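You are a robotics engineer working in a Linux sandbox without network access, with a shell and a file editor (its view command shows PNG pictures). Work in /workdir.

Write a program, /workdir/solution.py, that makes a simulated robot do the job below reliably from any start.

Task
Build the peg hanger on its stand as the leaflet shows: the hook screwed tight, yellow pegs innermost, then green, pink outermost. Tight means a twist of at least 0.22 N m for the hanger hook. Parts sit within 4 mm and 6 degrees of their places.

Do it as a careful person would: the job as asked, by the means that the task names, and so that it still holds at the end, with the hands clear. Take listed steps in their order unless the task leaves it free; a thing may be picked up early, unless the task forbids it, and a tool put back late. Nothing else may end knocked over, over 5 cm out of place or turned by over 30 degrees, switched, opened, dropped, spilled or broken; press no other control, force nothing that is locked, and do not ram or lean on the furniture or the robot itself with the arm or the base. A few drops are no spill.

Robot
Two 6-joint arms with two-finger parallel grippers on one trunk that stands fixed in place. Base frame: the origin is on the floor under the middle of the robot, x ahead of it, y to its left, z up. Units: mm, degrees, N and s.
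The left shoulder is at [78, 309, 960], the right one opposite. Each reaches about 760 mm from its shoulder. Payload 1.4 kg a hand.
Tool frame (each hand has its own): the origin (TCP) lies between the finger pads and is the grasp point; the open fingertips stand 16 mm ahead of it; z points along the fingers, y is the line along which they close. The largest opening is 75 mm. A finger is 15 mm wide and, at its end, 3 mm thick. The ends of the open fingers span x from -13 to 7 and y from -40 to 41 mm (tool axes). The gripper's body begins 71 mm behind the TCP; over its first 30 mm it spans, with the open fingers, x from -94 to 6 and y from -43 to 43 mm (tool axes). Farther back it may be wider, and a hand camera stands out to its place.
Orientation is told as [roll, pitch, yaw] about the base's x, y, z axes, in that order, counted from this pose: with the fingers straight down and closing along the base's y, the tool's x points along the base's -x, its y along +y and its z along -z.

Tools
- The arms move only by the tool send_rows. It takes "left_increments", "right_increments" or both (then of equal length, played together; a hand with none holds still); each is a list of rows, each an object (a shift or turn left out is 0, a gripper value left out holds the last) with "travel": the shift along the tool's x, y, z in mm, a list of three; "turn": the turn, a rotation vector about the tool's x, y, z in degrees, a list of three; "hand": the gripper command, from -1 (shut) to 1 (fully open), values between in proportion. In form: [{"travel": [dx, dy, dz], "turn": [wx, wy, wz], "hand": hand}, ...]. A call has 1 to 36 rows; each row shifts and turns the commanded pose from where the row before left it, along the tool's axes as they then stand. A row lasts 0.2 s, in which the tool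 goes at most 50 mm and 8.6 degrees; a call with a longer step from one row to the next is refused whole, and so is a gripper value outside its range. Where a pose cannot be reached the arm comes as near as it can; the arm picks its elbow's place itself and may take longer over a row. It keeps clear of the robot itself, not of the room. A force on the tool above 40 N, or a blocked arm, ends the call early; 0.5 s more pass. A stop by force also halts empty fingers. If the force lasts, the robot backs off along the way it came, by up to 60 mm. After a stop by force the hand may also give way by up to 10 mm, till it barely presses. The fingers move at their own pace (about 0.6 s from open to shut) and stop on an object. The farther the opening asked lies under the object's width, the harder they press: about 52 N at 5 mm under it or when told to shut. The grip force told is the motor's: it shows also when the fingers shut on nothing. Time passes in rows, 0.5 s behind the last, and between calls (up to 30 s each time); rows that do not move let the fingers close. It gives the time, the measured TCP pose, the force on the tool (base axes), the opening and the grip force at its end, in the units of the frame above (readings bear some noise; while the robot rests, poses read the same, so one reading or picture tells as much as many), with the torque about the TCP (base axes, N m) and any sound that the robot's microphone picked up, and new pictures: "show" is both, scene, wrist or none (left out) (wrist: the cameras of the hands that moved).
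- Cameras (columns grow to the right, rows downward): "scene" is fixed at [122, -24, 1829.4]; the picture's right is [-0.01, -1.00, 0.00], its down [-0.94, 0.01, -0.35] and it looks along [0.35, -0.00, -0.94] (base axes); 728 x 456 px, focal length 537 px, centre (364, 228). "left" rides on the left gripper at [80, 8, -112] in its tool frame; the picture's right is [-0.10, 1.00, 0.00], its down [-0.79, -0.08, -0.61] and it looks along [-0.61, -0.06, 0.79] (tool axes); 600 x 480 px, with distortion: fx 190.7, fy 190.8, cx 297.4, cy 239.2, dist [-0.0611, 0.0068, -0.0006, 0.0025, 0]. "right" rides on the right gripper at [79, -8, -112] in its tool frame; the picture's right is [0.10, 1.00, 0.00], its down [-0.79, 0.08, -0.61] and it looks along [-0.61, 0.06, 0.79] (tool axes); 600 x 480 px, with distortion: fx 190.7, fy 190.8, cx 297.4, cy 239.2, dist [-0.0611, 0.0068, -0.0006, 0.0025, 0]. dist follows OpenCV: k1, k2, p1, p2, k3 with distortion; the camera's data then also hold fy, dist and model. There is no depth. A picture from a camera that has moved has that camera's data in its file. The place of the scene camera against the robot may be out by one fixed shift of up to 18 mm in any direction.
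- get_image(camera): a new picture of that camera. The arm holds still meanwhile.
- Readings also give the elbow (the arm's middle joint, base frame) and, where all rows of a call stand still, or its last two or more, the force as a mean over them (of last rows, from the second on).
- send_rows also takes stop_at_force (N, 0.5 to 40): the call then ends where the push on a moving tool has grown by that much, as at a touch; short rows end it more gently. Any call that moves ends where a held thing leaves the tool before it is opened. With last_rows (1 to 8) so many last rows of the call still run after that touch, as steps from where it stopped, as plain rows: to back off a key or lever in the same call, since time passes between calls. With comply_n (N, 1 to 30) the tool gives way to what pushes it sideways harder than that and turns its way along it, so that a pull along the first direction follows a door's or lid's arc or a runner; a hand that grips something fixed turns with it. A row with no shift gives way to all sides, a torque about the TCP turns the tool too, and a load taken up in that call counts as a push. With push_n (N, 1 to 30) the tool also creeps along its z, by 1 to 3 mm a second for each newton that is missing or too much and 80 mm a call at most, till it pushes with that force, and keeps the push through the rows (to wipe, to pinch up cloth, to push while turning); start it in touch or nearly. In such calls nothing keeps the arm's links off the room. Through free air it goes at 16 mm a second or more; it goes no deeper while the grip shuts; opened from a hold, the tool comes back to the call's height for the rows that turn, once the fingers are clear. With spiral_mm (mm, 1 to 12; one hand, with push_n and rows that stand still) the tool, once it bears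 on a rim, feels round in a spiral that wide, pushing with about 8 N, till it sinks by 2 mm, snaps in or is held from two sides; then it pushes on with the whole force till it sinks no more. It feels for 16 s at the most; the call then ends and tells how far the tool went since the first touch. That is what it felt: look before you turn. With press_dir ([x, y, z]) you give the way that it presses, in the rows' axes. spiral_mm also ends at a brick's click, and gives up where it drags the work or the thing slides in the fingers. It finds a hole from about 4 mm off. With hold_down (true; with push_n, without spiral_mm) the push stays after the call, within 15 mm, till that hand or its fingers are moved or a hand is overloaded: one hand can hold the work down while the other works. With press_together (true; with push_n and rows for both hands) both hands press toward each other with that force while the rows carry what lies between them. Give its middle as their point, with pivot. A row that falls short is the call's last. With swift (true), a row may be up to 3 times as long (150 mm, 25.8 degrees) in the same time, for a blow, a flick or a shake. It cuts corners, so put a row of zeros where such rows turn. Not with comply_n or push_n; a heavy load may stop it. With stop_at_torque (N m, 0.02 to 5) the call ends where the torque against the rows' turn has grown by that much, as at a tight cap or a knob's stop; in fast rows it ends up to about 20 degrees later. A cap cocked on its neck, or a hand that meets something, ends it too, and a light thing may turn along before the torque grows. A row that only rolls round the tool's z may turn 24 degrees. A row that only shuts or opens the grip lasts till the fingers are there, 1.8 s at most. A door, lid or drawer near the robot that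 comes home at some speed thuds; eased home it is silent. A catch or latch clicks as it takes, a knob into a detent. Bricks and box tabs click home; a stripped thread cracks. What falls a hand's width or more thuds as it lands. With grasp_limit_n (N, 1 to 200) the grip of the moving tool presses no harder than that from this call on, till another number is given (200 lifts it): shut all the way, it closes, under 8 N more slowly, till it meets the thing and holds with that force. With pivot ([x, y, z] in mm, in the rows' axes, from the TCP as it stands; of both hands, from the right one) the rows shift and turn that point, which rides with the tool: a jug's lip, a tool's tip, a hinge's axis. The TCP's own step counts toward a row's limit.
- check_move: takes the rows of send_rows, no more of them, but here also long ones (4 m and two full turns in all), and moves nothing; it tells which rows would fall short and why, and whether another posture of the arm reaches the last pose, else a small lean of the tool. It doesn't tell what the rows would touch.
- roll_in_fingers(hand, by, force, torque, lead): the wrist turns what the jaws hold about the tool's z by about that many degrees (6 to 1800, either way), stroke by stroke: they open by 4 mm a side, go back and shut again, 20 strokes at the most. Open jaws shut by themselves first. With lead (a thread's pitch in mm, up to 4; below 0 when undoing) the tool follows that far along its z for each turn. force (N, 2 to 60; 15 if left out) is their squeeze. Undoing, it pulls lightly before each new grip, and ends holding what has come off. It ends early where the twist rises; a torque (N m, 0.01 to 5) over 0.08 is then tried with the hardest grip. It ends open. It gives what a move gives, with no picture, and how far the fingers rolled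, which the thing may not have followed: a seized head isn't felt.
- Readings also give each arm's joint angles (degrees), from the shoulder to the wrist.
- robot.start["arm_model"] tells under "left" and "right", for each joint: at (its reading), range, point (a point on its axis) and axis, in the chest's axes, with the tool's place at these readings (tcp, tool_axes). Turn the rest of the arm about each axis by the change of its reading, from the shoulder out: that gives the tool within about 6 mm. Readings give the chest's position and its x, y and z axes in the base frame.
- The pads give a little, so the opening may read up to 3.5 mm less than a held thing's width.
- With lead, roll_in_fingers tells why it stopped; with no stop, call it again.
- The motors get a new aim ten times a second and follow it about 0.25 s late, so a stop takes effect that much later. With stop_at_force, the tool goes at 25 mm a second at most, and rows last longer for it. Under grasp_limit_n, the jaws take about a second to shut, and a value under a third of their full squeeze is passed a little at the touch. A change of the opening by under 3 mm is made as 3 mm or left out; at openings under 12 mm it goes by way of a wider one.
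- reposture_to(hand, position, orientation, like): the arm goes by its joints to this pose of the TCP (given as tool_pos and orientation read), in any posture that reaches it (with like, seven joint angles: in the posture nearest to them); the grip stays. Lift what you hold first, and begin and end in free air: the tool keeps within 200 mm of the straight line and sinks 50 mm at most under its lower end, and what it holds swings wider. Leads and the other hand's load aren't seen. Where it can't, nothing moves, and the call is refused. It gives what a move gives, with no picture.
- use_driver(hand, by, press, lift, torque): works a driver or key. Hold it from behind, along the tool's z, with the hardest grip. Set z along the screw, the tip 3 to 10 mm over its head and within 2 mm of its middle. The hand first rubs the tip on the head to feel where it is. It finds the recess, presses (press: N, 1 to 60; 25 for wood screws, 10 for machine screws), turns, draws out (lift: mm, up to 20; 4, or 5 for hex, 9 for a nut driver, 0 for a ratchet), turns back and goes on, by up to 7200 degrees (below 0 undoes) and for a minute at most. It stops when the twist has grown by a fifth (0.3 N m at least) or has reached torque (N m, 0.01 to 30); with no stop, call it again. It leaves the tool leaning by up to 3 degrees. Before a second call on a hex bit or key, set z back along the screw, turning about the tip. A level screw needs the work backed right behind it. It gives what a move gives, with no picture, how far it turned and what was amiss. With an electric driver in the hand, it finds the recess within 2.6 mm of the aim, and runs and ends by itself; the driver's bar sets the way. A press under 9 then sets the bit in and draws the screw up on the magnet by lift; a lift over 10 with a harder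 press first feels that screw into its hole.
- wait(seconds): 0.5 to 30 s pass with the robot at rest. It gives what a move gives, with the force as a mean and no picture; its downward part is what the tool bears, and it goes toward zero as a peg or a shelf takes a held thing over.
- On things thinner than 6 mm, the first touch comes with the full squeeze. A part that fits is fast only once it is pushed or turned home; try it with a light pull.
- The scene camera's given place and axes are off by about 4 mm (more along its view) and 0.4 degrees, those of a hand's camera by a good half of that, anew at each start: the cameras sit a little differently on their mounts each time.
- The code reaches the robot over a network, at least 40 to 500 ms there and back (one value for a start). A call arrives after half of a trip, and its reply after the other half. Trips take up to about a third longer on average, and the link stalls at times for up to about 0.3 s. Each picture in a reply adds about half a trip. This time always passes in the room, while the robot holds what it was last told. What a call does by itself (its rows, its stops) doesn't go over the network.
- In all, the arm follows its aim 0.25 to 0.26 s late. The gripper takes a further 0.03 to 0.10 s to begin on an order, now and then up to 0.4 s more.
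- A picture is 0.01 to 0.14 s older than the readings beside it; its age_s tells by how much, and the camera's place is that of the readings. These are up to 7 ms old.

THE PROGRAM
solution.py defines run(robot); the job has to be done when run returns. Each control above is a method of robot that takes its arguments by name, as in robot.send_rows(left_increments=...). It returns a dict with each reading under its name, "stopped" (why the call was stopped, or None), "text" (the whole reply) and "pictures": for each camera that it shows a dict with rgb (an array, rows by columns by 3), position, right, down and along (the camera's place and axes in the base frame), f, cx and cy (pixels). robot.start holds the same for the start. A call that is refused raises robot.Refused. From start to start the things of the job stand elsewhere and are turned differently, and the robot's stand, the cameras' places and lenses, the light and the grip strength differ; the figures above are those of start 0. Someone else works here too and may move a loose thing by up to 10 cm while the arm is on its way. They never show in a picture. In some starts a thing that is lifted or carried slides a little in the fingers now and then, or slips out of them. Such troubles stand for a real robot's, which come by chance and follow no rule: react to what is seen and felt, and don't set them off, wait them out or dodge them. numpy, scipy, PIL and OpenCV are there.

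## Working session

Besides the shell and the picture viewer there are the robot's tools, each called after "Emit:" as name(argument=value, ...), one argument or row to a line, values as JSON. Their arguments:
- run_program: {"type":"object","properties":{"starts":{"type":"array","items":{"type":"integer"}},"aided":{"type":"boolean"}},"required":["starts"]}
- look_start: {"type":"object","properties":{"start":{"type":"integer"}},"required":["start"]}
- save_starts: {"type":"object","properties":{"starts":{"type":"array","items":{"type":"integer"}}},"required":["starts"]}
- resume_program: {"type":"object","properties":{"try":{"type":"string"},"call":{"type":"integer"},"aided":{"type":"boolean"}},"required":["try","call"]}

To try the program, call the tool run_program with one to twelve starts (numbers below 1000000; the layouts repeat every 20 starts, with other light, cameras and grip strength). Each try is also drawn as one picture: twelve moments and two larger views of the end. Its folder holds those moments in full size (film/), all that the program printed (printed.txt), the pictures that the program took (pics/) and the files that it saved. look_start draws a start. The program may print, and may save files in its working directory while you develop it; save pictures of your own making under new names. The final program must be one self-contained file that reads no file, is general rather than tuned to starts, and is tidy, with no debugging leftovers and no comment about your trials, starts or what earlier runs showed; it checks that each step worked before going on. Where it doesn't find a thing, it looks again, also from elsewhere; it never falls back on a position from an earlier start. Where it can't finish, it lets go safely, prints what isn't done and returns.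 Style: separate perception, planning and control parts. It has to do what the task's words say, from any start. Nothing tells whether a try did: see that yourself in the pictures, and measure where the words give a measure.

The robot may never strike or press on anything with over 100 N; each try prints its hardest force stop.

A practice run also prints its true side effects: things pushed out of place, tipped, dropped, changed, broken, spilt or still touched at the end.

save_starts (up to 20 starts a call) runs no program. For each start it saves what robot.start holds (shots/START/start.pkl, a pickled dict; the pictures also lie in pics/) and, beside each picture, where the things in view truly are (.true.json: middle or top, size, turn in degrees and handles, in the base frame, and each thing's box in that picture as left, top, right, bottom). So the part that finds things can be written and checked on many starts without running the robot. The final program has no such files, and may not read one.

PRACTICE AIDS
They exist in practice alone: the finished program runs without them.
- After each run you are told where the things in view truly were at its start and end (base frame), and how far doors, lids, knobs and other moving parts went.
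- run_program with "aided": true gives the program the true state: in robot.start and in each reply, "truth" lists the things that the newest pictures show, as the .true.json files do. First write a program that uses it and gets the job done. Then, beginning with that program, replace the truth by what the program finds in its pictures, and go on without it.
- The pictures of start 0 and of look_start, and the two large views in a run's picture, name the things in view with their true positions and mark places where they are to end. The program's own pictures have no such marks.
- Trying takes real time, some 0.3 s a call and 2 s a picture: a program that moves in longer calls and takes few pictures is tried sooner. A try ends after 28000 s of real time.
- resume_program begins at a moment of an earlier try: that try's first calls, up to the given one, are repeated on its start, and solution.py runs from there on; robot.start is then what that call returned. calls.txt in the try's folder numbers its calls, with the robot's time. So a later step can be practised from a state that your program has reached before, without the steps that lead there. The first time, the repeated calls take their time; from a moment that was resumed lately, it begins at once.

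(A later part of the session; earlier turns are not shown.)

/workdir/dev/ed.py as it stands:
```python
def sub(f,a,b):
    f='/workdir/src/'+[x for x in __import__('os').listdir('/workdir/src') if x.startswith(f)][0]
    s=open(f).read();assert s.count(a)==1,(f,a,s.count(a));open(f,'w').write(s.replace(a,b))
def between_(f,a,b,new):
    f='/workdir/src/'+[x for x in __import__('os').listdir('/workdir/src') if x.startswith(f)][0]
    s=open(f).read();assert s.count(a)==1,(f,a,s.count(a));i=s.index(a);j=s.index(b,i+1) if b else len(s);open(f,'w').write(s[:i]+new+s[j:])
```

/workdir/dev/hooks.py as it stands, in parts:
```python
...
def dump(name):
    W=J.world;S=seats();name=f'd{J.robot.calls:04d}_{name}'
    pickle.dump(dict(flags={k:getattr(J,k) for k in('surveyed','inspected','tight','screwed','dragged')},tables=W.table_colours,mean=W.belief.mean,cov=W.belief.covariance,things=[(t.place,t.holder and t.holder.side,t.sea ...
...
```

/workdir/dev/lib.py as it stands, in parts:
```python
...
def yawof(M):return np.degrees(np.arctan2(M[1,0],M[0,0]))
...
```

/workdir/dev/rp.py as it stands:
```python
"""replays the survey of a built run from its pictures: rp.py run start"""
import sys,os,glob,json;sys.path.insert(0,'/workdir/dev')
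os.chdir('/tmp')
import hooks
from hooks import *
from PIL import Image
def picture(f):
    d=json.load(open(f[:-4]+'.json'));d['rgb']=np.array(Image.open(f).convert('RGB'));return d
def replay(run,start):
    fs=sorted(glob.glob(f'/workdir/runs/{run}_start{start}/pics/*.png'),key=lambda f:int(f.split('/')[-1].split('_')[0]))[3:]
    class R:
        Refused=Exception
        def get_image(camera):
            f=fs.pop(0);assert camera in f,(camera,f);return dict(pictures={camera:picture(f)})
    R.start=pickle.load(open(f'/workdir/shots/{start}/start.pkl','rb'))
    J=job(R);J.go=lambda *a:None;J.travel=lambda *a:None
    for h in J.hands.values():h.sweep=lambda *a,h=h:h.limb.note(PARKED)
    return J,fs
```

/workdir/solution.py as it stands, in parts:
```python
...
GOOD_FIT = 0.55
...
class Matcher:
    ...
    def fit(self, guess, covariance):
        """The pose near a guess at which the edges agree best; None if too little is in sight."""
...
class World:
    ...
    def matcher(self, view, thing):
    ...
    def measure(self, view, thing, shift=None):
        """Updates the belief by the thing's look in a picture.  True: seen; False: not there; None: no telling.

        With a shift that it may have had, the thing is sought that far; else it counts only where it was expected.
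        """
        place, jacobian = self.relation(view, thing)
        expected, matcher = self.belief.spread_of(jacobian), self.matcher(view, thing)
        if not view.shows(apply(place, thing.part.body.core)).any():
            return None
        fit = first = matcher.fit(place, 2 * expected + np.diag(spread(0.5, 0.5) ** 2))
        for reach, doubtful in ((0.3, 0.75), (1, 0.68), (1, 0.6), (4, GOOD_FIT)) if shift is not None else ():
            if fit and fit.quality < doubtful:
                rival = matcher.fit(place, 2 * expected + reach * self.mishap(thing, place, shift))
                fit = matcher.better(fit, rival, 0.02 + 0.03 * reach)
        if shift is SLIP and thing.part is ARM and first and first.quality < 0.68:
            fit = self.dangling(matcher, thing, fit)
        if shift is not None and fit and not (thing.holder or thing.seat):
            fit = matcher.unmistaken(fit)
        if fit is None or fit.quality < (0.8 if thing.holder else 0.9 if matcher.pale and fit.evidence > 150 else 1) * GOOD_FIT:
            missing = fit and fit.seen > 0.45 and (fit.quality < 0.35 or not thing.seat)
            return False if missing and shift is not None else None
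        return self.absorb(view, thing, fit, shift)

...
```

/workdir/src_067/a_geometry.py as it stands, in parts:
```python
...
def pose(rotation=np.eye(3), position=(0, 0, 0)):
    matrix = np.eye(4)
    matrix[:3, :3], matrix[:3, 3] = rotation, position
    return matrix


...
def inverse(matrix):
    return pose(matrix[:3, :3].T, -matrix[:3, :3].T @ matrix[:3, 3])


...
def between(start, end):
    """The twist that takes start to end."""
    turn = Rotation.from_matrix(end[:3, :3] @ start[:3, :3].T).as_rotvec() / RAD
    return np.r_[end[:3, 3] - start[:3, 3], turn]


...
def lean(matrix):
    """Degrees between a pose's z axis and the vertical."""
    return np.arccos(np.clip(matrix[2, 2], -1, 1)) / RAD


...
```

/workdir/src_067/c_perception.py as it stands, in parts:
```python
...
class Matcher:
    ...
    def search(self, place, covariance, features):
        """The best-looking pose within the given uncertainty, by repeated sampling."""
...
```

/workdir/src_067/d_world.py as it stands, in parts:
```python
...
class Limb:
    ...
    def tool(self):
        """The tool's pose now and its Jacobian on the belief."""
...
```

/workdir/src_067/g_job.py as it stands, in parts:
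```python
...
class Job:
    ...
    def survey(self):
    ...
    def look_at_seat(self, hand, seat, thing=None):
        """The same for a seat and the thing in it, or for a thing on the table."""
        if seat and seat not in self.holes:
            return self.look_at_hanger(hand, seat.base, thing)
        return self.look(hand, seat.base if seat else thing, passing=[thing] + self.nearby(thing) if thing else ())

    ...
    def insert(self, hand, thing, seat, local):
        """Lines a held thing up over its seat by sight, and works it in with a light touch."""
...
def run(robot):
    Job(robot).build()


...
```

```bash
cd /workdir; cat > /tmp/t15.py <<'E'
import sys;sys.path.insert(0,'/workdir/dev')
from rp import *
J,fs=replay('068',263);J.survey();W=J.world;h=J.hands['left']
print('hub',W.pose(J.hub)[:3,3],yawof(W.pose(J.hub)));h.limb.opening=72
for i in range(14):
    f=fs[0];before=W.pose(J.hub);hooks.buf.clear()
    seen=J.look_at_seat(h,None,J.hub)[J.hub]
    print(f.split('/')[-1],seen,between(before,W.pose(J.hub)),yawof(W.pose(J.hub)).round(1),hooks.buf,'tool in hub',(inverse(W.pose(J.hub))@h.tool())[:3,3],'tilt',180-lean(h.tool()))
    pickle.dump((W.belief.mean,W.belief.covariance,[t.place for t in W.things]),open(f'/tmp/st{i}.pkl','wb'))
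E
python3 /tmp/t15.py; sed -n 1,408p src/c_perception.py
```

```text
hub [663.55 200.62 739.71] 19.706456547771154
037_left.png True [0.92 0.01 0.22 0.01 0.06 0.14] 19.8 ['#11', 'hub 0.80/1.0/124 2.7 X2', 'hook 0.76/0.6/70 1.1 X1', 'arm 0.82/0.7/395 0.9 X4'] tool in hub [-27.37  -2.51  73.97] tilt 45.26192372475606
039_left.png True [ 1.73 -0.28 -0.09 -0.12  0.26 -0.17] 19.7 ['#12', 'hub 0.56/1.0/128 2.0 X10', 'hook 0.82/0.2/22 0.6 X1', 'arm 0.68/0.3/172 1.2 X4'] tool in hub [-6.7  -2.04 25.94] tilt 44.9771867978381
045_left.png True [ 0.42  0.01  0.    0.05 -0.05  0.04] 19.7 ['#13', 'hub 0.80/1.0/111 1.5 X2', 'hook 0.88/0.5/54 1.0 X1', 'arm 0.90/0.8/404 0.5 X1'] tool in hub [-42.46   1.21  70.13] tilt 44.758440135896706
048_left.png False [-0.26 -0.   -0.02  0.    0.02  0.03] 19.7 ['#14', 'hub 0.55/1.0/119 2.0 X2', 'hook 0.90/0.3/25 0.4 X0', 'arm 0.76/0.5/251 0.9 X7'] tool in hub [-19.19  -1.5   27.51] tilt 45.20098656171851
053_left.png True [ 0.43 -0.09  0.01  0.01  0.03  0.01] 19.7 ['#15', 'hub 0.78/1.0/122 1.6 X2', 'hook 0.78/0.5/60 0.5 X1', 'arm 0.79/0.8/405 0.4 X3'] tool in hub [-30.34   0.24  70.85] tilt 44.766447815703145
056_left.png False [ 0.86 -0.11 -0.01  0.   -0.   -0.03] 19.7 ['#16', 'hub 0.54/1.0/132 1.1 X7', 'hook 0.86/0.2/21 1.4 X1', 'arm 0.76/0.3/172 1.1 X5'] tool in hub [-5.92 -0.53 26.83] tilt 44.93254157052212
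061_left.png True [ 0.46 -0.    0.01  0.06 -0.03 -0.01] 19.7 ['#17', 'hub 0.83/1.0/112 1.3 X2', 'hook 0.85/0.5/56 0.5 X1', 'arm 0.88/0.8/405 0.5 X1'] tool in hub [-41.56   0.85  72.33] tilt 44.757514861996015
063_left.png False [-0.04 -0.05 -0.    0.   -0.    0.  ] 19.7 ['#18', 'hub 0.52/1.0/118 1.3 X9', 'hook 0.87/0.3/26 1.1 X1', 'arm 0.61/0.5/271 0.2 X5'] tool in hub [-21.03   2.81  22.89] tilt 44.705155228117206
068_left.png True [ 0.01 -0.03  0.01 -0.01  0.    0.01] 19.7 ['#19', 'hub 0.82/1.0/114 1.6 X1', 'hook 0.91/0.5/49 0.2 X1', 'arm 0.84/0.9/428 0.6 X2'] tool in hub [-38.97  -0.74  74.89] tilt 40.012990764452894
071_left.png True [ 0.05  0.08 -0.01  0.02  0.05 -0.01] 19.7 ['#20', 'hub 0.57/1.0/124 1.8 X2', 'hook 0.83/0.2/21 0.3 X1', 'arm 0.81/0.6/296 0.2 X2'] tool in hub [-22.06   0.55  27.11] tilt 39.82790485172475
076_left.png False [ 0.33 -0.08 -0.   -0.   -0.   -0.01] 19.7 ['#21', 'hub 0.54/1.0/125 1.2 X2', 'hook 0.80/0.2/19 0.6 X1', 'arm 0.73/0.5/276 0.6 X5'] tool in hub [-19.03   0.63  23.5 ] tilt 40.05734115074165
081_left.png True [-0.12 -0.    0.02  0.02 -0.04 -0.01] 19.7 ['#22', 'hub 0.80/1.0/112 1.5 X2', 'hook 0.79/0.6/66 0.7 X1', 'arm 0.86/0.8/378 0.6 X3'] tool in hub [-44.06  -0.18  67.06] tilt 49.49322429914659
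083_left.png True [ 0.13  0.06 -0.02  0.04 -0.03 -0.02] 19.7 ['#23', 'hub 0.60/1.0/113 2.4 X3', 'hook 0.36/0.3/29 0.5 X1', 'arm 0.75/0.4/151 0.9 X19'] tool in hub [-22.9   -2.04  23.86] tilt 49.48097635621838
086_left.png True [-0.16 -0.    0.02 -0.04  0.08 -0.03] 19.6 ['#24', 'hub 0.68/1.0/113 1.2 X6', 'hook 0.37/0.3/27 0.3 X1', 'arm 0.69/0.3/86 0.6 X2'] tool in hub [-21.2   -1.57  19.91] tilt 49.77205883605856


# ======================================================================================
# Perception
# ======================================================================================

RANDOM = np.random.default_rng(0)
GOOD_FIT = 0.55
# A picture in which the table is darker than this is brightened.
LIT_TABLE = 150.0
# By how many pixels a whole outline may seem too wide or too narrow; it makes the distance of a thin part doubtful.
OUTLINE_DOUBT = 0.25
RESTING = np.array([1, 1, 0, 0, 0, 1.0])
MOUNT_DOUBT = np.array([2.2, 1.4, 2.2, 0.3, 0.3, 0.3])


def spread(shift, turn):
    return np.array([shift] * 3 + [turn] * 3, float)


class Edges:
    """The edges in an image and, for eight directions, how far each pixel is from one that faces that way."""

    def __init__(self, image):
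        self.image, smooth = image, cv2.GaussianBlur(image, (0, 0), 0.9)
        gx, gy = cv2.Sobel(smooth, cv2.CV_32F, 1, 0), cv2.Sobel(smooth, cv2.CV_32F, 0, 1)
        channel = (gx * gx + gy * gy).argmax(2)[..., None]
        gx, gy = (np.take_along_axis(g, channel, 2)[..., 0] for g in (gx, gy))
        edges, angle = cv2.Canny(gx.astype(np.int16), gy.astype(np.int16), 22, 40, L2gradient=True) > 0, np.arctan2(gy, gx)
        others = [~edges | (np.abs(np.sin(angle - k * np.pi / 8)) > 0.36) for k in range(8)]
        self.distance = np.stack([cv2.distanceTransform(other.astype(np.uint8), cv2.DIST_L2, 3) for other in others])

    def seek(self, pixels, normals, reach):
        """For each pixel, how far along its normal the likeliest edge lies, and whether there is one."""
        steps = np.arange(-reach - 1, reach + 1.01, 0.5)
        line = pixels[:, None] + steps[None, :, None] * normals[:, None]
        along = (normals[:, ::-1] * (1, -1))[:, None]
        profile = sum(cv2.remap(self.image, (line + side * along).astype(np.float32), None, cv2.INTER_CUBIC,
                                borderMode=cv2.BORDER_REPLICATE) for side in (-0.7, 0, 0.7)) / 3
        slope = norm(profile[:, 2:] - profile[:, :-2]) / np.sqrt(3)
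        before, here, after, steps = slope[:, :-2], slope[:, 1:-1], slope[:, 2:], steps[2:-2]
        score = ((here >= before) & (here > after) & (here > 3)) * np.sqrt(here) * np.exp(-0.5 * (steps / (0.6 * reach)) ** 2)
        best = np.arange(len(pixels)), score.argmax(1)
        fine = 0.25 * (before - after)[best] / np.minimum((before - 2 * here + after)[best], -1e-6)
        return steps[best[1]] + fine, score[best] > 0


def camera_pose(picture):
    return pose(nearest_rotation(np.array([picture["right"], picture["down"], picture["along"]]).T), picture["position"])


def hues(colours):
    """How reddish and how bluish these colours are, whatever their brightness."""
    logs = np.log(colours + 4)
    return logs[..., ::2] - logs[..., 1:2]


class View:
    """One picture with its lens, its edges and its colours; it is placed once a thing on the table was measured in it."""

    def __init__(self, camera, picture, usual_table=None):
        self.camera, self.placed = camera, False
        self.image = picture["rgb"].astype(np.float32)
        self.size = np.array(self.image.shape[1::-1])
        self.focal = np.array([picture["f"], picture.get("fy", picture["f"])])
        self.middle = np.array([picture["cx"], picture["cy"]]) - 0.5
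        self.distortion = np.array(picture.get("dist", np.zeros(5)), float)
        self.told = self.pose = camera_pose(picture)
        self.smooth = cv2.GaussianBlur(self.image, (0, 0), 0.9)
        samples = self.table_colours(usual_table)
        self.table, gain = np.median(samples, axis=0), max(1.0, float(LIT_TABLE / np.percentile(samples[:, 1], 90)))
        self.image, self.smooth = gain * self.image, gain * self.smooth
        self.colours = self.classify(gain * self.table)

    def project(self, points):
        local = apply(inverse(self.pose), points)
        flat = np.clip(local[..., :2] / np.maximum(local[..., 2:], 1), -2.2, 2.2)
        x, y = flat[..., 0], flat[..., 1]
        r = x * x + y * y
        k1, k2, p1, p2, k3 = self.distortion
        gain = 1 + r * (k1 + r * (k2 + r * k3))
        bent = [x * gain + 2 * p1 * x * y + p2 * (r + 2 * x * x), y * gain + p1 * (r + 2 * y * y) + 2 * p2 * x * y]
        return np.stack(bent, -1) * self.focal + self.middle

    def shows(self, points):
        local, pixels = apply(inverse(self.pose), points), self.project(points)
        return ((local[..., 2] > 20) & (norm(local[..., :2]) < 2.1 * local[..., 2])
                & (pixels > 5).all(-1) & (pixels < self.size - 6).all(-1))

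    def on_level(self, pixels, height):
        """Where the rays through these pixels meet a level plane; those that miss it go far off."""
        lens = np.array([[self.focal[0], 0, self.middle[0]], [0, self.focal[1], self.middle[1]], [0, 0, 1]])
        flat = cv2.undistortPointsIter(pixels.reshape(-1, 1, 2).astype(float), lens, self.distortion, None, None,
                                       (3, 30, 1e-8)).reshape(-1, 2)
        rays = np.c_[flat, np.ones(len(flat))] @ self.pose[:3, :3].T
        return self.pose[:3, 3] + rays * ((height - self.pose[2, 3]) / np.minimum(rays[:, 2], -1e-3))[:, None]

    def cells(self, points):
        """Row and column of each point."""
        pixels = np.clip(self.project(points) + 0.5, 0, self.size - 1).astype(int)
        return pixels[..., 1], pixels[..., 0]

    def edges(self):
        return Edges(self.image)

    def hue_edges(self):
        """The edges with differences of hue made stronger: a white part may be just as bright as the table."""
        return Edges(self.image + 1.7 * cv2.GaussianBlur(self.image - self.image.mean(2, keepdims=True), (0, 0), 0.75))

    def table_colours(self, usual):
        """Samples of the bare table's colour, without its deepest shadows.

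        They have about the hue that is usual with this camera; in its first picture, that is the commonest light one.
        """
        grid = np.stack(np.meshgrid(*np.linspace(*TABLE_AREA, 70).T, [TABLE]), -1).reshape(-1, 3)
        colours = self.smooth[self.cells(grid[self.shows(grid)])]
        if usual is None:
            light = colours[colours[:, 1] > 0.5 * np.percentile(colours[:, 1], 90)]
            usual = light[cKDTree(hues(light)).query_ball_point(hues(light), 0.04, return_length=True).argmax()]
        bare = colours[(np.abs(hues(colours) - hues(usual)) < 0.13).all(1) & (colours[:, 1] > 0.2 * usual[1])]
        return bare[bare[:, 1] > 0.32 * np.percentile(bare[:, 1], 90)] if len(bare) > 20 else usual[None]

    def classify(self, table):
        """Masks of the parts' colours, judged against the table's so that the light drops out."""
        red, green, blue = np.moveaxis(np.log((self.smooth + 4) / (table + 4)), 2, 0)
        reddish, bluish = red - green, blue - green
        return {"blue": (reddish < -0.11) & (bluish > 0.34),
                "pink": (reddish > 0.28) & (bluish > 0.12),
                "green": (reddish < -0.3) & (bluish < 0.05),
                "yellow": (np.abs(reddish - 0.05) < 0.2) & (bluish < -0.45 - np.maximum(reddish - 0.12, 0) * 4),
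                "wood": (reddish > 0.15) & (bluish < 0.05) & (bluish > -0.65),
                "white": (np.abs(reddish + 0.03) < 0.11) & (np.abs(bluish - 0.17) < 0.115) & (green > -0.55)}


def sight_fingers(view, mount, opening):
    """By what twist a hand's camera is off its mount, judged by the open fingertips; None if they do not show well."""
    lines = [dashes(*(ends + opening / 2 * Y) * (1, side, 1), 1.8) for ends in FINGER_OUTLINE for side in (-1, 1)]
    points, tangents = map(np.vstack, zip(*lines))

    def projected(twist, along=0):
        view.pose = nudge(mount, twist)
        return view.project(points + along * tangents)

    twist, stiffness = np.zeros(6), np.diag(MOUNT_DOUBT ** -2)
    for reach in (7, 6, 4, 3, 2, 1.5, 1.5):
        pixels = projected(twist)
        normals = unit(projected(twist, 1) - pixels)[:, ::-1] * (-1, 1)
        slopes = np.stack([((projected(twist + 0.01 * axis) - pixels) * normals).sum(1) / 0.01 for axis in np.eye(6)], 1)
        offsets, found = view.edges.seek(pixels, normals, reach)
        trusted = slopes.T * found / (1 + (offsets / (0.35 * reach)) ** 2) / 0.5 ** 2
        twist = twist + np.linalg.solve(trusted @ slopes + stiffness, trusted @ offsets - stiffness @ twist)
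    LOG("fingers", view.camera, twist, np.mean(found & (np.abs(offsets) < 0.5)))
    return twist if np.mean(found & (np.abs(offsets) < 0.5)) > 0.92 else None


@dataclass
class Fit:
    """A part's pose in a picture; pull is the twist by which the guess held it back.

    Quality is the share of its edges that agree, seen the share that is in sight, and evidence their length.
    """
    pose: np.ndarray
    pull: np.ndarray
    covariance: np.ndarray
    quality: float
    seen: float
    evidence: float

    def beats(self, other, margin):
        return self.quality > other.quality + margin + 5 / self.evidence


@dataclass
class Features:
    """What a picture should show of a part, in the part's frame: edges, points within, and points just outside.

    For each edge point, open_sides tells whether the part ends there along the normal, and against it.
    """
    points: np.ndarray
    normals: np.ndarray
    weights: np.ndarray
    open_sides: np.ndarray
    core: np.ndarray
    halo: np.ndarray
    seen: float


def octant(normals):
    return np.round(np.arctan2(normals[..., 1], normals[..., 0]) * 8 / np.pi).astype(int) % 8


def uncrowded(pixels, weights):
    """Less weight for edges that fall on the same spot of the picture, as those of a flat part seen from the side do."""
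    cells = np.unique(pixels // 3 @ (1, 1000), return_inverse=True)[1]
    return weights / np.maximum(1, np.bincount(cells, weights)[cells] / 2.5)


class Matcher:
    """Fits one part's shape to one picture, among bodies that may hide it."""

    def __init__(self, view, part, colour, screens, alike=()):
        self.view, self.part, self.body, self.mask = view, part, part.body, view.colours[colour]
        self.eye, self.screens, self.alike = view.pose[:3, 3], screens, alike
        self.pale = colour == "white" and view.camera != "scene"
        self.edges = view.hue_edges if self.pale else view.edges

    def unhidden(self, points, screens=None):
        """Which of these points are in the picture and behind no other body."""
        clear = self.view.shows(points)
        rays = points - self.eye
        for body, place, grow in self.screens if screens is None else screens:
            centre = apply(place, body.centre) - self.eye
            nearest = np.clip(rays @ centre / (rays ** 2).sum(1), 0, 1)[:, None] * rays
            near = np.flatnonzero(clear & (norm(nearest - centre) < body.radius + grow))
            if len(near):
                back = inverse(place)
                clear[near] = ~body.hides(apply(back, self.eye), apply(back, points[near]), grow)
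        return clear

    def features(self, place):
        eye = apply(inverse(place), self.eye)
        points, tangents = self.body.outline(eye)
        front = ~self.body.hides(eye, points, -0.15)
        points, tangents = points[front], tangents[front]
        clear = self.unhidden(apply(place, points))
        points, tangents = points[clear], tangents[clear]
        pixels = self.view.project(apply(place, points))
        run = self.view.project(apply(place, points + 0.1 * tangents)) - pixels
        weights = uncrowded(pixels, np.minimum(2, norm(run) * 10 * self.body.step / 3))
        core = self.body.core[self.unhidden(apply(place, self.body.core))]
        aside = unit(np.cross(points - eye, tangents)) * (norm(points - eye) * 3.5 / self.view.focal[0])[:, None]
        beyond = eye + 8 * (np.vstack([points + aside, points - aside]) - eye)
        outside = ~self.body.hides(eye, beyond, 0.7)
        beyond = RANDOM.permutation(beyond[outside])[:100]
        halo = eye + (beyond[self.unhidden(apply(place, beyond), self.alike)] - eye) / 8
        return Features(points, unit(run)[:, ::-1] * (-1, 1), weights, outside.reshape(2, -1), core, halo, clear.mean())

    def coloured(self, points):
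        """The share of these points that show the part's colour."""
        return self.mask[self.view.cells(points)].sum(-1) / max(1, points.shape[-2])

    def search(self, place, covariance, features):
        """The best-looking pose within the given uncertainty, by repeated sampling."""
        weights = features.weights
        some = RANDOM.choice(len(weights), min(len(weights), 90), replace=False, p=weights / weights.sum())
        direction = octant(features.normals[some])
        root = np.linalg.cholesky(covariance)
        blur = self.blur(place, covariance)
        draws = np.vstack([np.zeros(6), RANDOM.normal(size=(int(np.clip(150 * blur, 200, 2500)), 6))])
        for shrink in (0.4, 0.25, 0.15, 0.1, 0.06, 0.03):
            cap = np.clip(1.5 * blur * shrink, 2.5, 8)
            twists = draws @ root.T
            turns, origins = (rot(twists[:, 3:]) @ place[:3, :3]).transpose(0, 2, 1), place[:3, 3] + twists[:, None, :3]
            gaps = self.edges.distance[(direction, *self.view.cells(features.points[some] @ turns + origins))]
            cost = (np.minimum(gaps, cap).mean(1) / cap + 0.004 * (draws ** 2).sum(1)
                    + 0.5 * self.coloured(features.halo[:30] @ turns + origins)
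                    - 0.5 * self.coloured(features.core[:24] @ turns + origins))
            best = draws[np.argsort(cost)[:15]]
            draws = np.vstack([best, np.repeat(best, 20, 0) + 1.3 * shrink * RANDOM.normal(size=(300, 6))])
        return nudge(place, root @ best[0])

    def slopes(self, place, points):
        """Pixels of these points, and how they move with a twist of the part."""
        pixels = self.view.project(apply(place, points))
        moved = [self.view.project(apply(nudge(place, 0.01 * axis), points)) for axis in np.eye(6)]
        return pixels, np.stack([(other - pixels) / 0.01 for other in moved], -1)

    def blur(self, place, covariance):
        """The uncertainty in pixels."""
        slopes = self.slopes(place, self.body.core[:12])[1]
        return np.sqrt(np.einsum("nij,jk,nik->n", slopes, covariance, slopes).mean())

    def fit(self, guess, covariance):
        """The pose near a guess at which the edges agree best; None if too little is in sight."""
        place, features = guess, self.features(guess)
        covariance = covariance + 1e-4 * np.eye(6)
        if features.weights.sum() > 8 and self.blur(guess, covariance) > 1:
            place = self.search(guess, covariance, features)
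            features = self.features(place)
        points, normals, weights = features.points, features.normals, features.weights
        if weights.sum() <= (8 if features.seen > 0.2 else 25):
            return None
        stiffness = np.linalg.inv(covariance)
        for reach in (2.5, 2, 1.5, 1.5):
            pixels, slopes = self.slopes(place, points)
            offsets, found = self.edges.seek(pixels, normals, reach)
            slopes = np.einsum("ni,nij->nj", normals, slopes)
            step, drift = np.zeros(6), between(guess, place)
            for _ in range(4):
                trust = weights * found / (1 + ((offsets - slopes @ step) / (0.35 * reach)) ** 2) / 0.5 ** 2
                information = slopes.T @ (slopes * trust[:, None])
                step = np.linalg.solve(information + stiffness, slopes.T @ (trust * offsets) - stiffness @ drift)
            place = nudge(place, step)
        on_edge = self.edges.distance[(octant(normals), *self.view.cells(apply(place, points)))] < 1.5
        quality = np.average(on_edge & found & (np.abs(offsets - slopes @ step) < 0.9),
                             weights=weights * np.where(features.open_sides.any(0), 1, 0.35))
        if len(features.core) > 3:
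            quality *= min(1, self.shade(place) + self.coloured(apply(place, features.core)))
        if len(features.halo) > 8:
            quality *= min(1, 1.2 - self.coloured(apply(place, features.halo)))
        scatter = np.linalg.inv(information + 1e-3 * np.eye(6))
        swelling = scatter @ slopes.T @ (trust * (np.array([OUTLINE_DOUBT, -OUTLINE_DOUBT]) @ features.open_sides))
        doubt = scatter + np.outer(swelling, swelling) + self.shape_doubt(place)
        return Fit(place, scatter @ stiffness @ between(guess, place), doubt, quality, features.seen, weights.sum())

    def shade(self, place):
        """How much a lack of the part's colour is forgiven: white turns grey in the shadow of a hand."""
        return np.interp(norm(place[:3, 3] - self.eye), (250, 350), (0.92, 0.75)) if self.pale else 0.5

    def unexplained(self, place, other):
        """The share of the part's points that, in the other pose, show its colour where this pose leaves the picture bare."""
        core = apply(other, self.body.core)
        core = core[self.unhidden(core)]
        bare = self.unhidden(self.eye + 8 * (core - self.eye), [(self.body, place, 1), *self.alike])
        return self.coloured(core[bare]) * bare.sum() / max(1, len(core))

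    def better(self, fit, rival, margin):
        """The fit, unless a rival clearly agrees better with the edges and the colour."""
        if rival is None or not rival.beats(fit, margin):
            return fit
        lost = self.unexplained(rival.pose, fit.pose) - self.unexplained(fit.pose, rival.pose)
        return rival if rival.beats(fit, margin + lost) else fit

    def proof(self, place, other):
        """How much speaks for a pose in those pixels that the part covers in it and not in the other."""
        points = apply(place, self.body.cloud)
        points = points[self.unhidden(points)]
        points = points[self.unhidden(self.eye + 8 * (points - self.eye), [(self.body, other, 1), *self.alike])]
        return (self.mask[tuple(np.unique(self.view.cells(points), axis=1))] - 0.25).sum()

    def fuller(self, fit, rival, margin):
        """The fit, unless a rival agrees as well with the edges and clearly better with where the colour shows."""
        if rival is None or rival.quality < max(GOOD_FIT, fit.quality - 0.04):
            return fit
        return rival if self.proof(rival.pose, fit.pose) > self.proof(fit.pose, rival.pose) + margin else fit

    def unmistaken(self, fit):
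        """The fit, or a clearly better one in a pose that looks much like it."""
        for place in [fit.pose @ other for other in self.part.lookalikes] if fit.quality < 0.8 else ():
            other = self.fit(place, self.leeway(place))
            if other and other.seen > 0.5 and other.evidence > 0.7 * fit.evidence and other.beats(fit, 0.04):
                fit = other
        for place in [fit.pose @ twin for twin in self.part.twins]:
            if self.proof(place, fit.pose) > self.proof(fit.pose, place):
                fit = self.fuller(fit, self.fit(place, np.diag(spread(1.5, 1.5) ** 2)), 6)
        return fit

    def contrast(self, place):
        """How sharply the picture changes across the part's edges if it has this pose."""
        features = self.features(place)
        pixels, aside = self.view.project(apply(place, features.points)), 0.7 * features.normals
        sides = cv2.remap(self.view.smooth, np.float32([pixels + aside, pixels - aside]), None, cv2.INTER_LINEAR)
        return np.average(np.sqrt(norm(sides[0] - sides[1])), weights=features.weights)

    def shape_doubt(self, place):
        """Covariance that stays however many edges agree, as shading and shape shift them all alike."""
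        ray = apply(place, self.body.centre) - self.eye
        pixel = norm(ray) / self.view.focal[0]
        sideways, turn = 0.12 + 0.2 * pixel, 0.002 + 0.3 * pixel / self.body.radius
        sigma = np.array([sideways, sideways, sideways + 0.7 * turn * norm(ray)] + [turn / RAD] * 3)
        root = carried(-place[:3, :3] @ self.body.centre) @ turned(facing(ray)) * sigma
        return root @ root.T

    def hunt(self, rests, slack, claimed, area, tries):
        """Fits of the part, about as it may rest, wherever its colour shows outside the claimed bodies; best first."""
        mask = cv2.morphologyEx(self.mask.astype(np.uint8), cv2.MORPH_OPEN, np.ones((2, 2)))
        pixels = np.argwhere(mask)[:, ::-1]
        guesses, scores = [], []
        for rest in rests if len(pixels) else ():
            middle = apply(rest, self.body.core).mean(0)
            spots = self.view.on_level(RANDOM.permutation(pixels)[:20000], TABLE + middle[2])
            spots = spots[((spots[:, :2] > area[0]) & (spots[:, :2] < area[1])).all(1)]
            spots = spots[np.unique((spots[:, :2] // (self.body.radius / 9)), axis=0, return_index=True)[1]]
            spots = spots[self.unhidden(spots) & self.unhidden(2 * spots - self.eye, claimed)]
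            spots = RANDOM.permutation(spots)[:500]
            for base in self.part.stances(shifted(rest, -middle), np.clip(800 / self.body.radius, 8, 20)) if len(spots) else ():
                scores.append(self.rough_scores(base, spots))
                guesses += [(base, spot) for spot in spots]
        fits, tried = [], []
        for index in np.argsort(-np.concatenate(scores))[:3000] if scores else ():
            guess = shifted(*guesses[index])
            marks = apply(guess, self.body.core[:8])
            if all(norm(marks - other).mean() > 0.35 * self.body.radius for other in tried):
                tried.append(marks)
                fits.append(self.fit(guess, self.leeway(guess) + np.diag(slack ** 2)))
                if len(tried) == tries:
                    break
        return sorted(map(self.unmistaken, filter(None, fits)), key=lambda fit: -fit.quality * min(1, 0.5 + fit.seen))

    def leeway(self, guess):
        """Covariance of a guess that comes from a hunt."""
        scatter = RESTING * spread(self.body.radius / 9 + 2, 7) + spread(0.012 * norm(guess[:3, 3] - self.eye), 1)
        return np.diag(scatter ** 2)

    def rough_scores(self, base, spots):
        """How well colour and edges agree if the part, turned as base, lay at each of these spots."""
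        eye = apply(inverse(shifted(base, np.median(spots, axis=0))), self.eye)
        points, tangents = self.body.outline(eye)
        some = RANDOM.permutation(len(points))[:140]
        some = some[~self.body.hides(eye, points[some], -0.15)]
        points = apply(base, points[some]) + spots[:, None]
        run = self.view.project(points + tangents[some] @ base[:3, :3].T) - self.view.project(points)
        direction = octant(run[..., ::-1] * (-1, 1))
        cap = np.maximum(3, self.view.focal[0] * self.body.radius / 6 / norm(spots - self.eye))[:, None]
        gaps = np.minimum(self.edges.distance[(direction, *self.view.cells(points))] / cap, 1).mean(1)
        return self.coloured(apply(base, self.body.core) + spots[:, None]) - gaps
```

```bash
cd /workdir; python3 - <<'E'
import glob,re,collections
C=collections.Counter();n=0
for f in sorted(glob.glob('runs/0[3-6]*/log.txt')):
    L=open(f).read().splitlines();run=f.split('/')[1]
    if run[:3]>='050':n+=1
    for i,l in enumerate(L):
        if 'SETBACK' in l:
            if run[:3]>='050':C[re.sub(r'[\d.]+','#',l.split('SETBACK')[1])[:70]]+=1
            if re.search('white .*(has moved|not where it was|did not stay)',l):
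                s=[x for x in L[max(0,i-6):i] if x.startswith('   see')]
                m=re.findall(r'(?:hub|hook) [\d./]+ [\d.]+ X\d+',' '.join(s[-1:]))
                nxt=[x for x in L[max(0,i-4):i+3] if 'FOUND' in x or ' pick ' in x]
                print(run,l.split('SETBACK')[1][:40],m[:2],[x[:110] for x in nxt[:1]])
print(n,'tries');[print(v,k) for k,v in C.most_common()]
E
```

```text
032_start108  the white hook is not where it was ['hook 0.02/1.0/190 2.2 X8'] ['[516] FOUND white hook [600.38 237.26 739.92] [-0. -0.  1.] -60.99 ']
032_start116  the white hook has moved ['hook 0.79/1.0/252 1.4 X32848'] ['[608] pick [ 19.33   9.04 -50.05   0.01  -0.34  -0.12] [ 0.06  0.02 -0.02  0.04  0.03  0.08]']
033_start120  the white hook has moved ['hook 0.74/1.0/250 1.4 X24534'] ['[480] pick [ 18.28  -4.15 -51.41   0.1   -0.15  -0.2 ] [ 0.08  0.01 -0.01  0.    0.01 -0.39]']
041_start2069  the white hub is not where it was ['hub 0.15/1.0/138 6.4 X8', 'hook 0.63/1.0/250 0.8 X3'] ['[81] FOUND white hub [666.39 307.77 739.9 ] [0. 0. 1.] 66.81 ']
041_start2079  the white hook has moved ['hook 0.79/1.0/239 0.8 X30726'] ['[517] pick [ 20.14   4.66 -51.53  -0.08  -0.3    0.42] [-0.03  0.07 -0.02  0.01 -0.02  0.02]']
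041_start2096  the white hub is not where it was ['hub 0.46/1.0/131 2.3 X4', 'hub 0.11/1.0/143 1.6 X11'] []
041_start2096  the white hub is not where it was ['hub 0.23/1.0/131 3.4 X5', 'hub 0.36/0.5/37 3.1 X18'] ['[107] FOUND white hub [547.64 135.38 740.  ] [0. 0. 1.] 0.08 ']
041_start2096  the white hub is not where it was ['hub 0.43/1.0/115 24.2 X166', 'hub 0.09/1.0/138 3.3 X21'] ['[130] FOUND white hub [547.93 135.59 740.  ] [0. 0. 1.] 0.14 ']
041_start2096  the white hub is not where it was ['hub 0.47/1.0/130 2.5 X4', 'hub 0.05/1.0/105 2.4 X29'] ['[152] FOUND white hub [547.85 135.53 740.  ] [0. 0. 1.] 0.10 ']
041_start2096  the white hub is not where it was ['hub 0.38/1.0/131 3.0 X7', 'hub 0.15/1.0/153 2.0 X6'] ['[174] FOUND white hub [547.71 135.51 740.  ] [0. 0. 1.] 0.06 ']
041_start2096  the white hub is not where it was ['hub 0.28/1.0/127 4.2 X6', 'hub 0.32/0.4/39 3.4 X17'] ['[195] FOUND white hub [547.69 135.5  740.  ] [0. 0. 1.] 0.12 ']
041_start2096  the white hub is not where it was ['hub 0.53/1.0/129 2.7 X4', 'hub 0.21/0.8/45 2.6 X8'] ['[285] FOUND white hub [406.38 121.1  740.  ] [0. 0. 1.] -27.98 ']
041_start2096  the white hook is not where it was ['hook 0.02/1.0/216 5.0 X9'] []
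041_start2096  the white hook is not where it was ['hook 0.43/1.0/218 3.9 X4'] ['[827] FOUND white hook [673.07 401.92 739.99] [-0.  0.  1.] -53.47 ']
041_start2096  the white hook is not where it was ['hook 0.32/1.0/219 2.9 X2'] ['[850] FOUND white hook [673.01 401.88 739.99] [-0.  0.  1.] -53.11 ']
041_start2096  the white hook is not where it was ['hook 0.25/1.0/226 3.9 X3'] ['[873] FOUND white hook [673.02 401.93 740.  ] [-0.  0.  1.] -53.27 ']
041_start2096  the white hook is not where it was ['hook 0.26/1.0/232 4.6 X4'] ['[895] FOUND white hook [673.07 401.89 739.99] [-0.  0.  1.] -53.88 ']
041_start2096  the white hook is not where it was ['hook 0.27/1.0/221 4.7 X4'] ['[918] FOUND white hook [673.12 401.87 739.99] [-0.  0.  1.] -53.67 ']
041_start2096  the white hook has moved ['hook 0.30/1.0/261 1.4 X2'] ['[950] pick [ 18.74   7.96 -46.12   0.32  -0.49  -0.7 ] [-0.14 -1.4   0.08  0.06 -0.04 -0.38]']
041_start2096  the white hook is not where it was ['hook 0.47/1.0/228 0.8 X1'] ['[963] FOUND white hook [771.72 463.16 743.15] [ 0.12 -0.99 -0.11] -51.15 ']
041_start2096  the white hook is not where it was ['hook 0.29/1.0/219 1.8 X1'] ['[1047] FOUND white leaflet [710.93 -32.36 747.75] [ 0.86 -0.01  0.51] -1.13 ']
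041_start2096  the white hook is not where it was ['hook 0.25/1.0/227 2.4 X2'] ['[1071] FOUND white hook [672.72 401.11 740.  ] [-0.  0.  1.] -55.47 ']
041_start2096  the white hook is not where it was ['hook 0.28/1.0/224 2.0 X5'] ['[1094] FOUND white hook [673.24 400.87 740.  ] [-0. -0.  1.] -59.27 ']
041_start2096  the white hook is not where it was ['hook 0.23/1.0/217 2.6 X1'] ['[1117] FOUND white hook [672.7  400.96 739.99] [-0.  0.  1.] -53.41 ']
041_start2096  the white hook is not where it was ['hook 0.46/1.0/225 1.5 X1'] ['[1140] FOUND white hook [672.67 400.99 739.99] [-0.  0.  1.] -53.75 ']
041_start2096  the white hook is not where it was ['hook 0.27/1.0/219 3.1 X2'] ['[1163] FOUND white hook [672.67 401.04 740.  ] [-0.  0.  1.] -53.40 ']
051_start169  the white hub is not where it was ['hub 0.03/1.0/149 2.6 X3', 'hook 0.72/1.0/260 0.3 X5'] ['[86] FOUND white hub [650.11 303.67 739.86] [-0.  0.  1.] -19.44 ']
051_start173  the white hub is not where it was ['hub 0.10/1.0/120 6.9 X16', 'hook 0.73/0.1/46 0.6 X6'] ['[78] FOUND white hub [643.55 152.21 739.99] [ 0. -0.  1.] -1.04 ']
051_start179  the white hub is not where it was ['hub 0.04/1.0/116 1.6 X3', 'hook 0.73/1.0/408 1.1 X2'] ['[78] FOUND white hub [599.78 194.01 740.13] [ 0. -0.  1.] -17.82 ']
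060_start216  the white hook has moved ['hook 0.81/1.0/209 1.1 X30612'] ['[602] pick [ 25.38  13.43 -49.87   0.84  -1.15 178.85] [  7.85   4.85   0.02   0.14  -1.64 178.97]']
060_start232  the white hook has moved ['hook 0.76/1.0/222 1.3 X8887'] ['[471] pick [ 34.65   2.29 -45.87   0.1   -0.04 179.92] [  8.96   1.44  -0.42  -0.73   0.21 179.91]']
063_start216  the white hook has moved ['hook 0.78/1.0/212 1.1 X33919'] ['[589] pick [ 23.44  14.39 -52.    -0.62  -1.62 179.52] [  7.01   4.8    0.15  -0.74  -1.86 179.38]']
063_start234  the white hook is not where it was ['hook 0.35/1.0/280 52.0 X38217'] ['[552] FOUND white hook [524.31 428.14 740.14] [-0. -0.  1.] -100.80 ']
063_start238  the white hook has moved ['hook 0.72/1.0/240 1.4 X12731'] ['[669] pick [ 28.4    9.86 -46.19  -0.06   0.32  -0.19] [-0.15  0.   -0.02  0.01  0.03 -0.14]']
064_start247  the white hook has moved ['hook 0.86/1.0/129 4.6 X12680'] ['[1064] pick [  17.83    3.75  -67.25   33.54 -170.08   45.95] [   2.07   -0.13  -17.05   33.53 -169.6    45.77']
67 tries
30  the arm did not get there
12  the blue arm did not stay where it was put
11  no way to bring the white hook to its place
10  no way to bring the blue arm to its place
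5  the white hook has moved
3  the white hub is not where it was
2  stopped in row # (left hand): the held thing left the tool; the comma
2  the blue arm has moved
2  the pink peg is not in the fingers as it should be
2  no clear way
1  the blue arm does not go in
1  the blue arm is no longer in its place
1  the blue arm is not in the fingers as it should be
1  the green peg is not in the fingers as it should be
1  the green peg did not stay where it was put
1  stopped in row # (right hand): the held thing left the tool; the comm
1  the white hook is not in the fingers as it should be
1  the white hook is not where it was
1  the arm fell short
```

```bash
cd /workdir; grep -H SETBACK runs/05[5-9]*/log.txt runs/06*/log.txt | sed 's#runs/##; s#/log.txt:\[[0-9]*\] SETBACK##' | cut -c1-90 | uniq -c; ls -d runs/05* runs/06* | cut -c6-8 | uniq -c | tr '\n' ' '
```

```text
      1 056_start188 the blue arm is not in the fingers as it should be
      1 056_start188 no way to bring the blue arm to its place
      1 057_start199 the blue arm has moved
      1 058_start204 the green peg is not in the fingers as it should be
      1 058_start204 the green peg did not stay where it was put
      1 058_start206 stopped in row 21 (right hand): the held thing left the tool; the commanded p
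      1 058_start206 the pink peg is not in the fingers as it should be
      1 058_start207 the white hook is not in the fingers as it should be
      1 060_start216 the white hook has moved
      1 060_start232 the white hook has moved
      1 060_start239 the pink peg is not in the fingers as it should be
      1 063_start216 the white hook has moved
      1 063_start234 the white hook is not where it was
      1 063_start238 stopped in row 33 (left hand): the held thing left the tool; the commanded po
      1 063_start238 the white hook has moved
      1 064_start247 the arm fell short
      2 064_start247 no clear way
      4 064_start247 no way to bring the white hook to its place
      1 064_start247 the white hook has moved
      7 064_start247 no way to bring the white hook to its place
      1 050      12 051      12 052       1 053      12 054       1 055       1 056       1 057      12 058      12 059      12 060      12 061      12 063       1 064       1 065      12 066      12 068 
```

```bash
cd /workdir; cat > /tmp/e2.py <<'E'
import sys;sys.path.insert(0,'/workdir/dev')
from ed import *
sub('c_','GOOD_FIT = 0.55\n','# Shares of a part\'s edges that agree with a picture.\nGOOD_FIT, FAIR_FIT, POOR_FIT = 0.55, 0.44, 0.35\n')
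sub('d_','''        if fit is None or fit.quality < (0.8 if thing.holder else 0.9 if matcher.pale and fit.evidence > 150 else 1) * GOOD_FIT:
            missing = fit and fit.seen > 0.45 and (fit.quality < 0.35 or not thing.seat)
''','''        if fit is None or fit.quality < (FAIR_FIT if thing.holder else (0.9 if matcher.pale and fit.evidence > 150 else 1) * GOOD_FIT):
            missing = fit and fit.seen > 0.45 and fit.quality < (POOR_FIT if thing.seat else FAIR_FIT if matcher.pale else GOOD_FIT)
''')
E
python3 /tmp/e2.py; python3 /tmp/t15.py | cut -c1-125; python3 dev/build.py; grep -n "LOG\|DUMP\|TRACE\|NOTE" solution.py; python3 -c "import solution"; diff solution_067.py solution.py; cp solution.py solution_069.py; rm -rf src_069; cp -r src src_069; sed -n 1,30p solution.py
```

```text
hub [663.55 200.62 739.71] 19.706456547771154
037_left.png True [0.92 0.01 0.22 0.01 0.06 0.14] 19.8 ['#11', 'hub 0.80/1.0/124 2.7 X2', 'hook 0.76/0.6/70 1.1 X1', 'arm 0.8
039_left.png True [ 1.73 -0.28 -0.09 -0.12  0.26 -0.17] 19.7 ['#12', 'hub 0.56/1.0/128 2.0 X10', 'hook 0.82/0.2/22 0.6 X1', '
045_left.png True [ 0.42  0.01  0.    0.05 -0.05  0.04] 19.7 ['#13', 'hub 0.80/1.0/111 1.5 X2', 'hook 0.88/0.5/54 1.0 X1', 'a
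048_left.png None [-0.26 -0.   -0.02  0.    0.02  0.03] 19.7 ['#14', 'hub 0.55/1.0/119 2.0 X2', 'hook 0.90/0.3/25 0.4 X0', 'a
053_left.png True [ 0.43 -0.09  0.01  0.01  0.03  0.01] 19.7 ['#15', 'hub 0.78/1.0/122 1.6 X2', 'hook 0.78/0.5/60 0.5 X1', 'a
056_left.png None [ 0.86 -0.11 -0.01  0.   -0.   -0.03] 19.7 ['#16', 'hub 0.54/1.0/132 1.1 X7', 'hook 0.86/0.2/21 1.4 X1', 'a
061_left.png True [ 0.46 -0.    0.01  0.06 -0.03 -0.01] 19.7 ['#17', 'hub 0.83/1.0/112 1.3 X2', 'hook 0.85/0.5/56 0.5 X1', 'a
063_left.png None [-0.04 -0.05 -0.    0.   -0.    0.  ] 19.7 ['#18', 'hub 0.52/1.0/118 1.3 X9', 'hook 0.87/0.3/26 1.1 X1', 'a
068_left.png True [ 0.01 -0.03  0.01 -0.01  0.    0.01] 19.7 ['#19', 'hub 0.82/1.0/114 1.6 X1', 'hook 0.91/0.5/49 0.2 X1', 'a
071_left.png True [ 0.05  0.08 -0.01  0.02  0.05 -0.01] 19.7 ['#20', 'hub 0.57/1.0/124 1.8 X2', 'hook 0.83/0.2/21 0.3 X1', 'a
076_left.png None [ 0.33 -0.08 -0.   -0.   -0.   -0.01] 19.7 ['#21', 'hub 0.54/1.0/125 1.2 X2', 'hook 0.80/0.2/19 0.6 X1', 'a
081_left.png True [-0.12 -0.    0.02  0.02 -0.04 -0.01] 19.7 ['#22', 'hub 0.80/1.0/112 1.5 X2', 'hook 0.79/0.6/66 0.7 X1', 'a
083_left.png True [ 0.13  0.06 -0.02  0.04 -0.03 -0.02] 19.7 ['#23', 'hub 0.60/1.0/113 2.4 X3', 'hook 0.36/0.3/29 0.5 X1', 'a
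086_left.png True [-0.16 -0.    0.02 -0.04  0.08 -0.03] 19.6 ['#24', 'hub 0.68/1.0/113 1.2 X6', 'hook 0.37/0.3/27 0.3 X1', 'a
/workdir/solution.py 2604 lines; longest 139
464c464,465
< GOOD_FIT = 0.55
---
> # Shares of a part's edges that agree with a picture.
> GOOD_FIT, FAIR_FIT, POOR_FIT = 0.55, 0.44, 0.35
1164,1165c1165,1166
<         if fit is None or fit.quality < (0.8 if thing.holder else 0.9 if matcher.pale and fit.evidence > 150 else 1) * GOOD_FIT:
<             missing = fit and fit.seen > 0.45 and (fit.quality < 0.35 or not thing.seat)
---
>         if fit is None or fit.quality < (FAIR_FIT if thing.holder else (0.9 if matcher.pale and fit.evidence > 150 else 1) * GOOD_FIT):
>             missing = fit and fit.seen > 0.45 and fit.quality < (POOR_FIT if thing.seat else FAIR_FIT if matcher.pale else GOOD_FIT)
"""Builds the peg hanger on its stand: hub, four arms, hook, then the pegs by colour.

Lengths are in mm and angles in degrees.  A pose is a 4 x 4 matrix.  A twist is a shift
and a rotation vector, both along the outer frame's axes and about the body's own origin.
"""
import collections
import contextlib
import functools
import itertools
from dataclasses import dataclass, field

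import cv2
import numpy as np
from scipy.spatial import ConvexHull, cKDTree
from scipy.spatial.transform import Rotation

# ======================================================================================
# Geometry
# ======================================================================================

X, Y, Z = np.eye(3)
RAD = np.pi / 180


def rot(vector):
    return Rotation.from_rotvec(np.asarray(vector, float) * RAD).as_matrix()


def pose(rotation=np.eye(3), position=(0, 0, 0)):
    matrix = np.eye(4)
```

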